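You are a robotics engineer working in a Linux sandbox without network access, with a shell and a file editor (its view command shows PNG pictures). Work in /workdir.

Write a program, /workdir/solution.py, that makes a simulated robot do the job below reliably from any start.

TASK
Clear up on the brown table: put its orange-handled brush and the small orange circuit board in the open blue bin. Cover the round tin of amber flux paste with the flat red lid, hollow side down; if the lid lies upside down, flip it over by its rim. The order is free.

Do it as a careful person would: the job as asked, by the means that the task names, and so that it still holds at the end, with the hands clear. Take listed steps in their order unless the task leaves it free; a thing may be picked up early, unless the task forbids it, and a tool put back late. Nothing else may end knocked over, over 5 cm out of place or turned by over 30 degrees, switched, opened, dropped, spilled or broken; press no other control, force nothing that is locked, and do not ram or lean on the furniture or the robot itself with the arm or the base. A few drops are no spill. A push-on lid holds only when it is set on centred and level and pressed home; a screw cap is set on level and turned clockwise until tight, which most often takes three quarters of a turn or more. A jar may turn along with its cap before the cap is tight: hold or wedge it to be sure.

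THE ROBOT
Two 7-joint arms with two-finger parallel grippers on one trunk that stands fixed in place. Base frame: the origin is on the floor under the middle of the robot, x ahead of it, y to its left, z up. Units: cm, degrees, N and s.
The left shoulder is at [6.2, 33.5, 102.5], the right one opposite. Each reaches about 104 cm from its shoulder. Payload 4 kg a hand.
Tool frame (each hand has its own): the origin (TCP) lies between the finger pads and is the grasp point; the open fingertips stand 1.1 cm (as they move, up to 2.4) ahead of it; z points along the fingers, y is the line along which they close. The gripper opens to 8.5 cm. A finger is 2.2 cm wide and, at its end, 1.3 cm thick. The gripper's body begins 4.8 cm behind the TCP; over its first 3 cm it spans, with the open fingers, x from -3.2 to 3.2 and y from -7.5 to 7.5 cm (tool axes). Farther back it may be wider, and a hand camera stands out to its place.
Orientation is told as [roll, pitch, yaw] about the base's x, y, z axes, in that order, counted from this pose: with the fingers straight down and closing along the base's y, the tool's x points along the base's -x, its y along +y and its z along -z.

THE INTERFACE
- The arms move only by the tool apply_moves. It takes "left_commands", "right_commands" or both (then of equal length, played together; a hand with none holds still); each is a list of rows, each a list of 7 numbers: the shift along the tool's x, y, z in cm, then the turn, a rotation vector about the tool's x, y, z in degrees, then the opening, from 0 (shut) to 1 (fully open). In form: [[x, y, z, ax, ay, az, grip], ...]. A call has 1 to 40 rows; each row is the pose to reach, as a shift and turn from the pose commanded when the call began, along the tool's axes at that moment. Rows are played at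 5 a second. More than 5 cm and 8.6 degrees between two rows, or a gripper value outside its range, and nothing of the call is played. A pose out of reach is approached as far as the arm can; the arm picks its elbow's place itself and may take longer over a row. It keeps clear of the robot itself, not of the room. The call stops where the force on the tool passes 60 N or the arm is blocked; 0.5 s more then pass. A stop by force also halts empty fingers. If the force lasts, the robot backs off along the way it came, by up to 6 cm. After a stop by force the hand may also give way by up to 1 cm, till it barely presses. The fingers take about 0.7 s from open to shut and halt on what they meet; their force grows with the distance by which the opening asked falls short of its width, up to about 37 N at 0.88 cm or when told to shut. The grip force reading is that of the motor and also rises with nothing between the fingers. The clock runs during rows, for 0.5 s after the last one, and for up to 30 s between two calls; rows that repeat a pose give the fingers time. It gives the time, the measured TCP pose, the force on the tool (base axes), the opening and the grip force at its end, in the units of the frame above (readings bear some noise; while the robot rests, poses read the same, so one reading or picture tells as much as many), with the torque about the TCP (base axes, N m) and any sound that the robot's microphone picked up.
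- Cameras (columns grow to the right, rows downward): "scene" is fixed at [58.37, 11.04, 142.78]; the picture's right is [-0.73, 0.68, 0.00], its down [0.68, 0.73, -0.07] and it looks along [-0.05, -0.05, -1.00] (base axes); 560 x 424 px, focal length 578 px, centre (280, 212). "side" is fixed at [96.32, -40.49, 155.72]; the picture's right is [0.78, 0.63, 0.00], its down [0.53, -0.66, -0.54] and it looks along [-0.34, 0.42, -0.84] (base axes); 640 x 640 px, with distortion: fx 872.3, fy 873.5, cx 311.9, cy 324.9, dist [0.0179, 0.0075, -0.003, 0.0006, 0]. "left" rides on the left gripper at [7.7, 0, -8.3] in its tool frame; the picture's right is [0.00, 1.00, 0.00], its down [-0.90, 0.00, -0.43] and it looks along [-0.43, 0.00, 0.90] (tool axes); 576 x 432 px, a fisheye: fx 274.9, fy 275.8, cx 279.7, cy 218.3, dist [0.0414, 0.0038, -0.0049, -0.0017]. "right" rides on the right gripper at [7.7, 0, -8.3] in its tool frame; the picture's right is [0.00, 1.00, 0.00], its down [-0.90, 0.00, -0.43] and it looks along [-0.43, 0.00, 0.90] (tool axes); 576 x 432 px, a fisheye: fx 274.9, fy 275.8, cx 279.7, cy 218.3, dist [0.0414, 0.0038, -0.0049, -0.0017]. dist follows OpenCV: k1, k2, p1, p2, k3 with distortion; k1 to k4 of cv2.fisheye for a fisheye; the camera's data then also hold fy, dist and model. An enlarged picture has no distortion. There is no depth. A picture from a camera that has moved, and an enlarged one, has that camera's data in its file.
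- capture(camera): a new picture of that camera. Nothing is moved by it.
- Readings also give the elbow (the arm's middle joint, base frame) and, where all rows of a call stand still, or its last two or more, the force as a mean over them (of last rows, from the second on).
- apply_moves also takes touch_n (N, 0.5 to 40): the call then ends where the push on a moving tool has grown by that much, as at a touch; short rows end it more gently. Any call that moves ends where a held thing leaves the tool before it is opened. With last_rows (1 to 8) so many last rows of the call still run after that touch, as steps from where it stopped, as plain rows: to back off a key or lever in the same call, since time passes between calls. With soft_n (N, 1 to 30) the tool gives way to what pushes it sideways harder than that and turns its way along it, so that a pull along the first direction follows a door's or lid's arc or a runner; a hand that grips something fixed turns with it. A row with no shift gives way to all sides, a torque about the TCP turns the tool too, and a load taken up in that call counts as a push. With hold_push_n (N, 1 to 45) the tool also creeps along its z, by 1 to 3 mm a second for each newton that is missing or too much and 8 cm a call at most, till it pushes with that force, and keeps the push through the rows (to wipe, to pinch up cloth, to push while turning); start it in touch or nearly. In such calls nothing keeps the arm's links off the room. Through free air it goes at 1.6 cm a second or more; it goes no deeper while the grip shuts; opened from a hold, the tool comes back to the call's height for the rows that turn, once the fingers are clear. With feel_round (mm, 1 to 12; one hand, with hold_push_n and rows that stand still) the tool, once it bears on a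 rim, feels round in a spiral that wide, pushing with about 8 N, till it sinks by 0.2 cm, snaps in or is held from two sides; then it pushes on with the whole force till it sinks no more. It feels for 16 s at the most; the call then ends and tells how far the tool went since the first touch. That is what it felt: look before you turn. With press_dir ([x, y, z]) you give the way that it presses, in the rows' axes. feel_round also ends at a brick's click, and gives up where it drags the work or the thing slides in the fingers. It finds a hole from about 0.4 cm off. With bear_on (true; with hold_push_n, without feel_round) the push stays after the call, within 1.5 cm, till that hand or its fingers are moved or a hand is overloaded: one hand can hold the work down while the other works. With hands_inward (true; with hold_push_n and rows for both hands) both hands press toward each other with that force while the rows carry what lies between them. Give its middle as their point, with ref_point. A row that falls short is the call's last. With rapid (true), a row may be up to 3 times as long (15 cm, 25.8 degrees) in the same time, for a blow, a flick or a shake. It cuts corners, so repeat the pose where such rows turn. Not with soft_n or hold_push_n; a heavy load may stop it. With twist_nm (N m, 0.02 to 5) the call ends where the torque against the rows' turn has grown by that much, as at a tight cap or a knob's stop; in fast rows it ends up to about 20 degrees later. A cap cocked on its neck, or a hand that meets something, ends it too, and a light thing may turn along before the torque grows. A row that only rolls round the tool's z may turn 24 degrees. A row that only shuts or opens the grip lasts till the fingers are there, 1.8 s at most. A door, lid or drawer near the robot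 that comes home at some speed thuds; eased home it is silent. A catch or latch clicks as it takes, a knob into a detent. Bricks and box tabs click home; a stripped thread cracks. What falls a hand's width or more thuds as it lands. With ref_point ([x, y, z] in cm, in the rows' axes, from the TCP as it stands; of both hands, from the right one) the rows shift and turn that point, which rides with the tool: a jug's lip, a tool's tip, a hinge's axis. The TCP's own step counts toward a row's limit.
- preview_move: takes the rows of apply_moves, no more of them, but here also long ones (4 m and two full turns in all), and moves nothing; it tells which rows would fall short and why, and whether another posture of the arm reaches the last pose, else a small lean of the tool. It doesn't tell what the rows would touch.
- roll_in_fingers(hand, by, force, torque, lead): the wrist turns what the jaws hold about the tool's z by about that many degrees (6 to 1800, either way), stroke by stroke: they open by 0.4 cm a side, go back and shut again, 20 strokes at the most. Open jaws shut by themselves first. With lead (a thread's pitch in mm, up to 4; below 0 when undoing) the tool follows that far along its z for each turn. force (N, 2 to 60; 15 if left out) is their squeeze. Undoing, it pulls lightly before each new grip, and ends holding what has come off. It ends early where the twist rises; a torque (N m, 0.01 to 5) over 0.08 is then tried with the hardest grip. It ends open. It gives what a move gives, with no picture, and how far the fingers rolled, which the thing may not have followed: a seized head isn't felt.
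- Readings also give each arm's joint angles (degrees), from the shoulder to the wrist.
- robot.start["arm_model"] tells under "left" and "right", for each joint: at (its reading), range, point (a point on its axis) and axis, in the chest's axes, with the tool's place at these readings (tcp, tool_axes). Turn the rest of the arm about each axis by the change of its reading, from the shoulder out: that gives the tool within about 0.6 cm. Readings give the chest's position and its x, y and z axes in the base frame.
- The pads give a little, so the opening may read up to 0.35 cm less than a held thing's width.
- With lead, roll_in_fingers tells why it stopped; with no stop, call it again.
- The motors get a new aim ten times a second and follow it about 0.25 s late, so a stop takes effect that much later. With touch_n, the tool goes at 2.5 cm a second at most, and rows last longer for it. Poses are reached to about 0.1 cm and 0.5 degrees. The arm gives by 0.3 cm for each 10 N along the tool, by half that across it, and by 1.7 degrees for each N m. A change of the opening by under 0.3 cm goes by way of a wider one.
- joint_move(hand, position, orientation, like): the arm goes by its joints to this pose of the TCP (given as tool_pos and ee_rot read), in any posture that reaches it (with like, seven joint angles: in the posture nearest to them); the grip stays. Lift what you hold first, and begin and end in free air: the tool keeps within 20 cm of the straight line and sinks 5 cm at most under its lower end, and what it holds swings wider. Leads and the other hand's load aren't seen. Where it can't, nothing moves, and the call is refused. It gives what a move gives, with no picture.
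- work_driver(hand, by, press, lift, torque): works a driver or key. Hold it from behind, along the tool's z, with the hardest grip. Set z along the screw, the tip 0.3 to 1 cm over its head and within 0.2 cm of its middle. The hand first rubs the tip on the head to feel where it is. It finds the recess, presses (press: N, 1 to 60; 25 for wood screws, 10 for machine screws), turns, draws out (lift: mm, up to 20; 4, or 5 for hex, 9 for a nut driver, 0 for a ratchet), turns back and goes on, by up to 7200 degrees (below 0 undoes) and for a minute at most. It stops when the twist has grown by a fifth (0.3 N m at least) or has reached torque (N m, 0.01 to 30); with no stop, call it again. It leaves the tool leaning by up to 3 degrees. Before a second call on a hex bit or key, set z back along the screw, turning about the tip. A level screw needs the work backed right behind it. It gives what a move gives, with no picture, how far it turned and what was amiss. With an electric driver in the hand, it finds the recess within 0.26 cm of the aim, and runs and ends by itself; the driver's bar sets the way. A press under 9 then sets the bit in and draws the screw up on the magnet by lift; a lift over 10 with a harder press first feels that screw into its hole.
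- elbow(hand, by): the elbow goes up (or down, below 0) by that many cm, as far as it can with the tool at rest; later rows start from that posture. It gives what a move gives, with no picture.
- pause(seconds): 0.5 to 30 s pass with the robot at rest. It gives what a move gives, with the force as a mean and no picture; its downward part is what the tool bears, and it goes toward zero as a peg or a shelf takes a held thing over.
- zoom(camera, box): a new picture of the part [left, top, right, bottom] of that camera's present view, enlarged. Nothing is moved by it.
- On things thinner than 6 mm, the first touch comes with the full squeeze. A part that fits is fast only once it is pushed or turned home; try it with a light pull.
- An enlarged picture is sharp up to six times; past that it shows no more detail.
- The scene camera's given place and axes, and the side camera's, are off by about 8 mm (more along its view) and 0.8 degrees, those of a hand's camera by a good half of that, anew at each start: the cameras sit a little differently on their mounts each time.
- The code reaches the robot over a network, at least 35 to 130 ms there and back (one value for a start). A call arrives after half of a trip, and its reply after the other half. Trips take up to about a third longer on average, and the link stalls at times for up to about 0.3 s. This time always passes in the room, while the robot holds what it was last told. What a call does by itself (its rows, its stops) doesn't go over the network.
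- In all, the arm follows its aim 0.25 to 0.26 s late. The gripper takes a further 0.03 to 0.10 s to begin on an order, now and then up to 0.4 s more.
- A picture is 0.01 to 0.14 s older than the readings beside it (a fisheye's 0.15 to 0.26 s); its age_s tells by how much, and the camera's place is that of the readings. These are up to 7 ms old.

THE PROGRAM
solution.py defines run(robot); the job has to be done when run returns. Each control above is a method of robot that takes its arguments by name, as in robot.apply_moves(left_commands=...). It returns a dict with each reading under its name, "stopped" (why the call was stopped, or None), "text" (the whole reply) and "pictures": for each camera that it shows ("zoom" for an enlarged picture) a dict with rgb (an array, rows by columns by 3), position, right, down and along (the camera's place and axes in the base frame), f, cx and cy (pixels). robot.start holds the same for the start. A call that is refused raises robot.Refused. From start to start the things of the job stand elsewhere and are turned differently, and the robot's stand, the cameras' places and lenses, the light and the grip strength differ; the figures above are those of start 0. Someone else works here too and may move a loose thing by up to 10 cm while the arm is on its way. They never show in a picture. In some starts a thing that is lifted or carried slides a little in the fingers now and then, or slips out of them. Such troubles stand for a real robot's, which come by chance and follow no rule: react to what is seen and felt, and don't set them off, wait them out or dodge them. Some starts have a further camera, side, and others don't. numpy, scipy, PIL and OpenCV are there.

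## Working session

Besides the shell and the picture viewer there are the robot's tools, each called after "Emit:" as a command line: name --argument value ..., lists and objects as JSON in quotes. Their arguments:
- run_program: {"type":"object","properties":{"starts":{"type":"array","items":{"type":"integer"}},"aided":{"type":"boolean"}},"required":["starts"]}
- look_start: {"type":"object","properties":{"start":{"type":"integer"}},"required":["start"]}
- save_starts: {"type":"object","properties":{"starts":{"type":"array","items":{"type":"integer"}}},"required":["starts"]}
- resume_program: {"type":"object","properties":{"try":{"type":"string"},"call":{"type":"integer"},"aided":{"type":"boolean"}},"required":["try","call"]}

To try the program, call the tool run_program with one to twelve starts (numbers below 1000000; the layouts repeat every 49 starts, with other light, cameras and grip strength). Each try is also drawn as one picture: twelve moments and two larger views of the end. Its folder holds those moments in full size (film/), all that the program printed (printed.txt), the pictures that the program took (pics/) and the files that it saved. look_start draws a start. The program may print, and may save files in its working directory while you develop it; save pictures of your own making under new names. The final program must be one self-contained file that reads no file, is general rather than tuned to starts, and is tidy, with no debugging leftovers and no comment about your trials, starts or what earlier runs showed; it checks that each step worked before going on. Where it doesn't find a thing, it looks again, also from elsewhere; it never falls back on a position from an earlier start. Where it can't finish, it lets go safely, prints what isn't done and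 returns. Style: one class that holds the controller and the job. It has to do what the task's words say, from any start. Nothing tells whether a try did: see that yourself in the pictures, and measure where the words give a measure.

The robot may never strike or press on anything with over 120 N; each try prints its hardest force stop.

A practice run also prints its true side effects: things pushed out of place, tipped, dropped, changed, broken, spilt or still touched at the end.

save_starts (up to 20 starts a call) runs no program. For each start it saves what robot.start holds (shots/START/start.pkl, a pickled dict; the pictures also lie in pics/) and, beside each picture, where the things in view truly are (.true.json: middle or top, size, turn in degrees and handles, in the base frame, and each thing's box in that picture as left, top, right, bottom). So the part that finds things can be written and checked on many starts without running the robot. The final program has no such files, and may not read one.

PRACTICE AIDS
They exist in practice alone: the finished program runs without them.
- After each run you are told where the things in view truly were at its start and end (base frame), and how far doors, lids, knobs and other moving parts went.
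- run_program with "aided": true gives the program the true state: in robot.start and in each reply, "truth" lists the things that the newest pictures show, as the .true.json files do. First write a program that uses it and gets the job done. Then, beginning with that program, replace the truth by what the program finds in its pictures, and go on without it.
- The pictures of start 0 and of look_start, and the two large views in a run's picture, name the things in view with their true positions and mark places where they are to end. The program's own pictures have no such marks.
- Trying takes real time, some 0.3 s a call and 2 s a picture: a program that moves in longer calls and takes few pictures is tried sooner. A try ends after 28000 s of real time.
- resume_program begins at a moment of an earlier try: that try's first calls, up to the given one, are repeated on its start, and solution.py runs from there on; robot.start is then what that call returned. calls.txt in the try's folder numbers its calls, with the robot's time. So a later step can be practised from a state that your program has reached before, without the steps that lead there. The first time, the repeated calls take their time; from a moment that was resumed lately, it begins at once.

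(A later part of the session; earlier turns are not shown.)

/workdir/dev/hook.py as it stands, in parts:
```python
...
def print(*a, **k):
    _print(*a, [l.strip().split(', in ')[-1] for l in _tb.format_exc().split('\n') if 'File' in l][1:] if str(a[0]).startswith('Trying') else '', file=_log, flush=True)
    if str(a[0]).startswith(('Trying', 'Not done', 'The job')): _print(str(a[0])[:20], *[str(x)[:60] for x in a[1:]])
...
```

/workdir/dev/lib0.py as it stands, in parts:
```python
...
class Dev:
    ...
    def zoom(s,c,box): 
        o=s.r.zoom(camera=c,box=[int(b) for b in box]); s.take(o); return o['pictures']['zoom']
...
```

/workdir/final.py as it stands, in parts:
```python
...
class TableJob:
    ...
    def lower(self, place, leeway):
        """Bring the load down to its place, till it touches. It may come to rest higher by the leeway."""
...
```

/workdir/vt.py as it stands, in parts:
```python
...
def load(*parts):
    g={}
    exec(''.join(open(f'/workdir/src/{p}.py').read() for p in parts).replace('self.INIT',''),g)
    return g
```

```bash
cd /workdir && ls shots | head -80 | tr '\n' ' '; echo; ls shots/0 shots/0/pics 2>/dev/null; python3 - <<'E'
import json,glob
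for s in [0,1,2,3,31,28]:
    fs=glob.glob('shots/%d/pics/*scene.true.json'%s)
    if not fs: continue
    t=json.load(open(fs[0]))
    items=t if isinstance(t,list) else t.get('things',t)
    print(s, [x for x in items if 'lid' in str(x).lower()] if isinstance(items,list) else {k:v for k,v in items.items() if 'lid' in k})
E
ls runs/068_start570/pics | tr '\n' ' '; echo; ls runs/068_start567/pics/*.png | xargs -n1 basename | tr '\n' ' '
```

```text
0 1 10 11 12 13 14 15 16 17 18 19 2 20 21 22 23 24 25 26 27 28 29 3 30 31 32 33 34 35 36 37 38 39 4 40 41 42 43 44 45 46 47 48 49 5 50 51 52 53 54 55 56 57 58 59 6 7 8 9 
shots/0:
pics
start.pkl

shots/0/pics:
000_left.json
000_left.png
000_left.true.json
000_right.json
000_right.png
000_right.true.json
000_scene.json
000_scene.png
000_scene.true.json
000_side.json
000_side.png
000_side.true.json
0 [{'name': 'lid', 'centre': [67.4, 21.6, 39.2], 'size': [17.0, 9.8, 1.7], 'yaw': 12.0, 'tilt': 180, 'foot_top_z': [38.4, 40.1], 'box': [250, 281, 339, 382]}]
1 [{'name': 'lid', 'centre': [59.3, 12.5, 52.3], 'size': [17.0, 9.8, 1.7], 'yaw': -90.0, 'tilt': 0, 'foot_top_z': [51.5, 53.2], 'box': [233, 150, 321, 218]}]
2 [{'name': 'lid', 'centre': [51.1, 17.5, 38.8], 'size': [17.0, 9.8, 1.7], 'yaw': -90.0, 'tilt': 180, 'foot_top_z': [38.0, 39.7], 'box': [272, 192, 375, 257]}]
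3 [{'name': 'lid', 'centre': [63.5, 18.5, 46.5], 'size': [17.0, 9.8, 1.7], 'yaw': -99.0, 'tilt': 55, 'foot_top_z': [39.0, 53.9], 'box': [261, 276, 338, 353]}]
31 [{'name': 'lid', 'centre': [67.7, 18.0, 39.2], 'size': [17.0, 9.8, 1.7], 'yaw': 149.0, 'tilt': 180, 'foot_top_z': [38.4, 40.1], 'box': [303, 118, 404, 190]}]
28 [{'name': 'lid', 'centre': [57.5, 19.2, 46.7], 'size': [17.0, 9.8, 1.7], 'yaw': -106.0, 'tilt': 60, 'foot_top_z': [38.9, 54.4], 'box': [317, 158, 380, 197]}]
000_left.json 000_left.png 000_right.json 000_right.png 000_scene.json 000_scene.png 000_side.json 000_side.png 007_zoom.json 007_zoom.png 008_zoom.json 008_zoom.png 015_zoom.json 015_zoom.png 016_zoom.json 016_zoom.png 023_zoom.json 023_zoom.png 024_zoom.json 024_zoom.png 033_zoom.json 033_zoom.png 034_zoom.json 034_zoom.png 047_zoom.json 047_zoom.png 048_zoom.json 048_zoom.png 050_zoom.json 050_zoom.png 051_zoom.json 051_zoom.png 065_zoom.json 065_zoom.png 066_zoom.json 066_zoom.png 080_zoom.json 080_zoom.png 081_zoom.json 081_zoom.png 087_zoom.json 087_zoom.png 088_zoom.json 088_zoom.png 090_zoom.json 090_zoom.png 091_zoom.json 091_zoom.png 103_zoom.json 103_zoom.png 105_zoom.json 105_zoom.png 112_zoom.json 112_zoom.png 118_zoom.json 118_zoom.png 119_zoom.json 119_zoom.png 123_zoom.json 123_zoom.png 134_zoom.json 134_zoom.png 135_zoom.json 135_zoom.png 148_zoom.json 148_zoom.png 149_zoom.json 149_zoom.png 156_zoom.json 156_zoom.png 162_zoom.json 162_zoom.png 163_zoom.json 163_zoom.png 166_zoom.json 166_zoom.png 177_zoom.json 177_zoom.png 178_zoom.json 178_zoom.png 191_zoom.json 191_zoom.png 192_zoom.json 192_zoom.png 199_zoom.json 199_zoom.png 
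000_left.png 000_right.png 000_scene.png 000_side.png 007_zoom.png 008_zoom.png 015_zoom.png 016_zoom.png 023_zoom.png 024_zoom.png 033_zoom.png 034_zoom.png 051_zoom.png 052_zoom.png 059_zoom.png 068_zoom.png 069_zoom.png 084_zoom.png 085_zoom.png 090_zoom.png 101_zoom.png 102_zoom.png 116_zoom.png 117_zoom.png 119_zoom.png 120_zoom.png 132_zoom.png 134_zoom.png 138_zoom.png 144_zoom.png 145_zoom.png 155_zoom.png 156_zoom.png 159_zoom.png 160_zoom.png 164_zoom.png 165_zoom.png 167_zoom.png 168_zoom.png 180_zoom.png 181_zoom.png 186_zoom.png 192_zoom.png 193_zoom.png 196_zoom.png 210_zoom.png 211_zoom.png 215_zoom.png 221_zoom.png 222_zoom.png 225_zoom.png 237_zoom.png 238_zoom.png 249_zoom.png 250_zoom.png 254_zoom.png 260_zoom.png 261_zoom.png 264_zoom.png 270_zoom.png 271_zoom.png 275_zoom.png 281_zoom.png 282_zoom.png 286_zoom.png 296_zoom.png 297_zoom.png 308_zoom.png 309_zoom.png 313_zoom.png 
```

```bash
cd /workdir && grep -n -i "hollow\|upside\|top side\|face" solution.py | head -50
```

```text
5:lid is always held by its rim; to turn it over, one hand stands it on edge and the other takes it from its top side.
293:# sunk panel; its hollow side has a thin skirt, and at each end a tab on which it stands.
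295:RING_WIDTH, TOP_PANEL, HOLLOW_PANEL, TAB_END = 1.25, 0.48, 0.18, -1.85
301:                           combined(np.arange(-7, 7.1, 0.5), np.arange(-3.5, 3.6, 0.5), (HOLLOW_PANEL,))])
318:FACE_HEIGHT = {"board": 0.3, "brush": 0.8, "tin": 1.5}
338:def face_of(name, points):
339:    """Which points in its own frame lie on the orange face of a flat thing."""
539:    """From -1 to 1: whether the shading of the raised ring shows on the face that this pose makes the top."""
653:def face_evidence(name, views, points):
654:    """At each point: 1 where the views show the colour of the thing's face, -1 where not, 0 where it is hidden.
662:        face, clear = seen_from(view, points, view["orange"] & view["clear"], view["clear"] & ~view["glare"])
664:            face += seen_from(view, points + 0.6 * Z, view["green"] & view["clear"])[0]
665:        coloured, seen = coloured + weight * face, seen + weight * clear
669:def shows_face(name, views, place):
670:    """From -1 to 1: how far the views show a flat thing's colour where its face would be in this pose."""
671:    points = map_points(FACE_HEIGHT[name] * Z, 8, 0.2)
672:    return face_evidence(name, views, carry(place, points))[face_of(name, points * 1.3)].mean()
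675:def find_flat(name, views, surface, taken, near=None):
676:    """The best pose for a flat thing on the level surface with this middle, and its match (up to 1).
682:    middle, yaw = (surface, 0) if near is None else (near[:3, 3], np.degrees(np.arctan2(near[1, 0], near[0, 0])))
684:        points = map_points([*middle[:2], surface[2] + FACE_HEIGHT[name]], reach, cell)
685:        evidence = face_evidence(name, views, points)
688:        evidence = np.where(off_table(surface, points) > 0, np.minimum(evidence, 0), evidence)
690:            evidence[grown(face_of(other, within(place, points)), 0.4 / cell) > 0] = -0.3
693:            face = face_of(name, map_points(np.zeros(3), 9, cell) @ turn(Z, yaw + change))
694:            rim = grown(face, 0.95 / cell) > grown(face, 0.15 / cell)
695:            matches.append((*best_match(evidence, (face / face.sum() - rim / rim.sum()) / 2, points), yaw + change))
697:    return flat_pose(*middle[:2], surface[2], yaw), score
700:def face_matches(name, views, poses):
701:    """Up to 1: how well the face of a flat thing, in each pose, matches what the views show."""
702:    grid = map_points(FACE_HEIGHT[name] * Z, 9, 0.45)
703:    face = face_of(name, grid)
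704:    rim = grown(face, 2) > face
705:    signs = (face / face.sum() - rim / rim.sum())[face | rim] / 2
706:    return face_evidence(name, views, carry(poses, grid[face | rim])) @ signs
711:    views = [dict(view, face=(view["orange"] | view["green"]) & view["clear"]) for view in views]
712:    spots = coloured_spots(views, "face", table)
721:        scores = face_matches(name, views, poses) + 0.2 * (poses[:, 2, 2] - 1) - 0.1 * np.maximum(0, adrift - 0.4)
773:    """A pinch on the lid's rim at the edge point: on the ring from its top side, else on the skirt in its hollow.
778:    face, sin, cos = 1 if top else -1, np.sin(np.radians(pitch)), np.cos(np.radians(pitch))
779:    along = turn(normal, lean) @ (-face * sin * Z - cos * normal)
785:    level = (TOP_PANEL if top else HOLLOW_PANEL) + face * (1.1 * abs(np.sin(np.radians(lean))) + 1.15 * max(0, -cos))
1067:                 if shows_face(name, views, place) > (0.1 if whole else -0.8) and not (whole and name in self.released)}
1083:                if shows_face(name, bin_views(views, self.bin), self.bin @ expected) > -0.3:
1089:            if name in self.things and score < face_matches(name, own, self.things[name][None])[0] + 0.15:
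1164:        return lies_elsewhere or shows_face(name, views, place) < -0.3
1417:        """Ways to pass the lid, held on its hollow side, to the other hand: (cost, its pose in the air, grasp)."""
1558:        """Turn the lid over: stand it on edge between the hands and take its rim from the top side."""
```

```bash
cd /workdir && python3 - <<'E'
from PIL import Image, ImageDraw
import glob, numpy as np, cv2
def redbox(f):
    im=np.array(Image.open(f).convert('RGB')).astype(int)
    r,g,b=im[...,0],im[...,1],im[...,2]
    m=((r>140)&(r>g*1.7)&(r>b*1.7)&(abs(g-b)<22)).astype(np.uint8)
    m=cv2.morphologyEx(m,cv2.MORPH_CLOSE,np.ones((9,9),np.uint8))
    n,l,st,c=cv2.connectedComponentsWithStats(m)
    if n<2: return None
    i=1+np.argmax(st[1:,4]); return st[i]
sets=[('570',['runs/068_start570/pics/%s_zoom.png'%k for k in ['112','118','119','123','166']]),
      ('567',['runs/068_start567/pics/%s_zoom.png'%k for k in ['186','192','193','196','264']]),
      ('561',sorted(glob.glob('runs/068_start561/pics/*zoom.png'))[-14:][::3]),
      ('known',['shots/0/pics/000_side.png','shots/0/pics/000_scene.png','shots/31/pics/000_scene.png','shots/1/pics/000_scene.png','shots/1/pics/000_left.png'])]
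out=Image.new('RGB',(1600,1280))
for j,(n,fs) in enumerate(sets):
    for i,f in enumerate(fs[:5]):
        b=redbox(f)
        im=Image.open(f).convert('RGB')
        if b is not None:
            cx,cy=b[0]+b[2]/2,b[1]+b[3]/2; s=max(b[2],b[3])*0.65
            im=im.crop((int(cx-s),int(cy-s),int(cx+s),int(cy+s)))
        im=im.resize((320,320),Image.LANCZOS)
        ImageDraw.Draw(im).text((4,4),n+' '+f.split('/')[1][-3:]+' '+f.split('/')[-1],fill=(255,255,0))
        out.paste(im,(i*320,j*320))
out.save('v3.png')
E
```

```text
(no output)
```

View /workdir/v3.png

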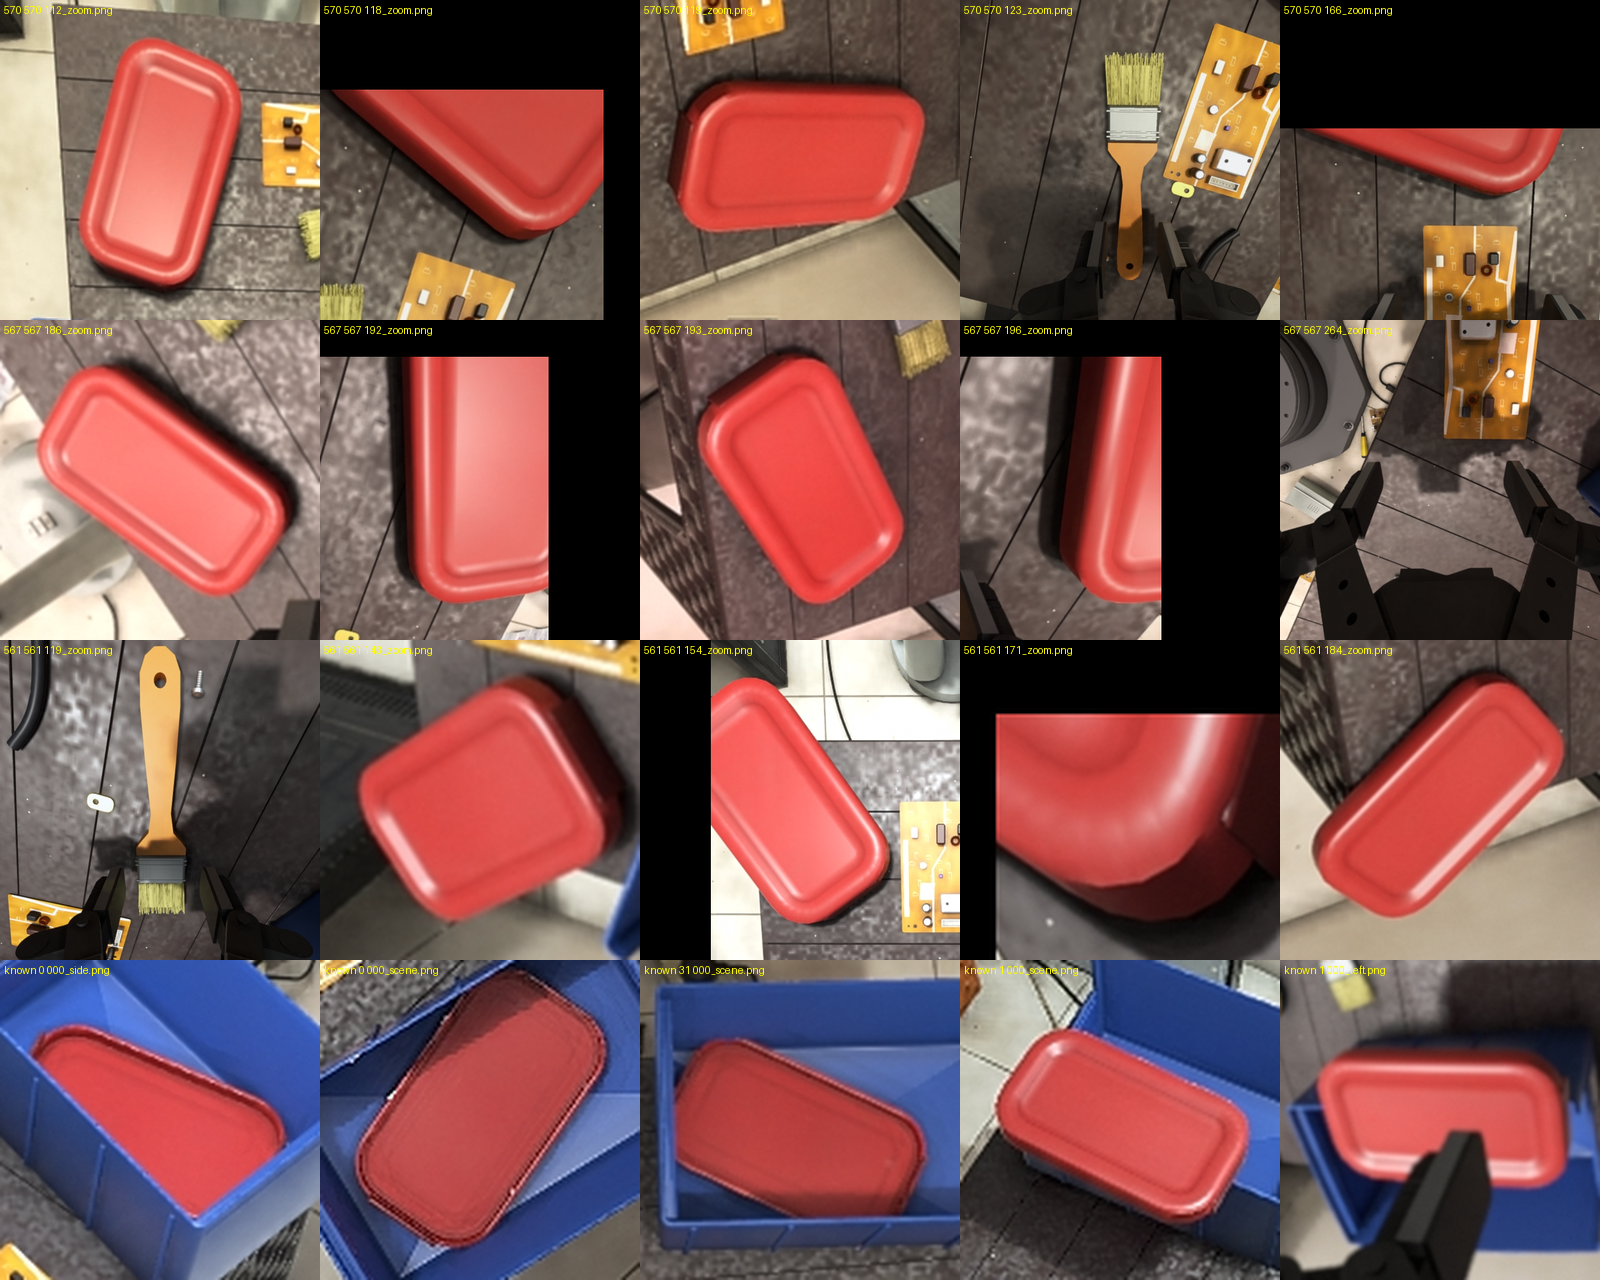

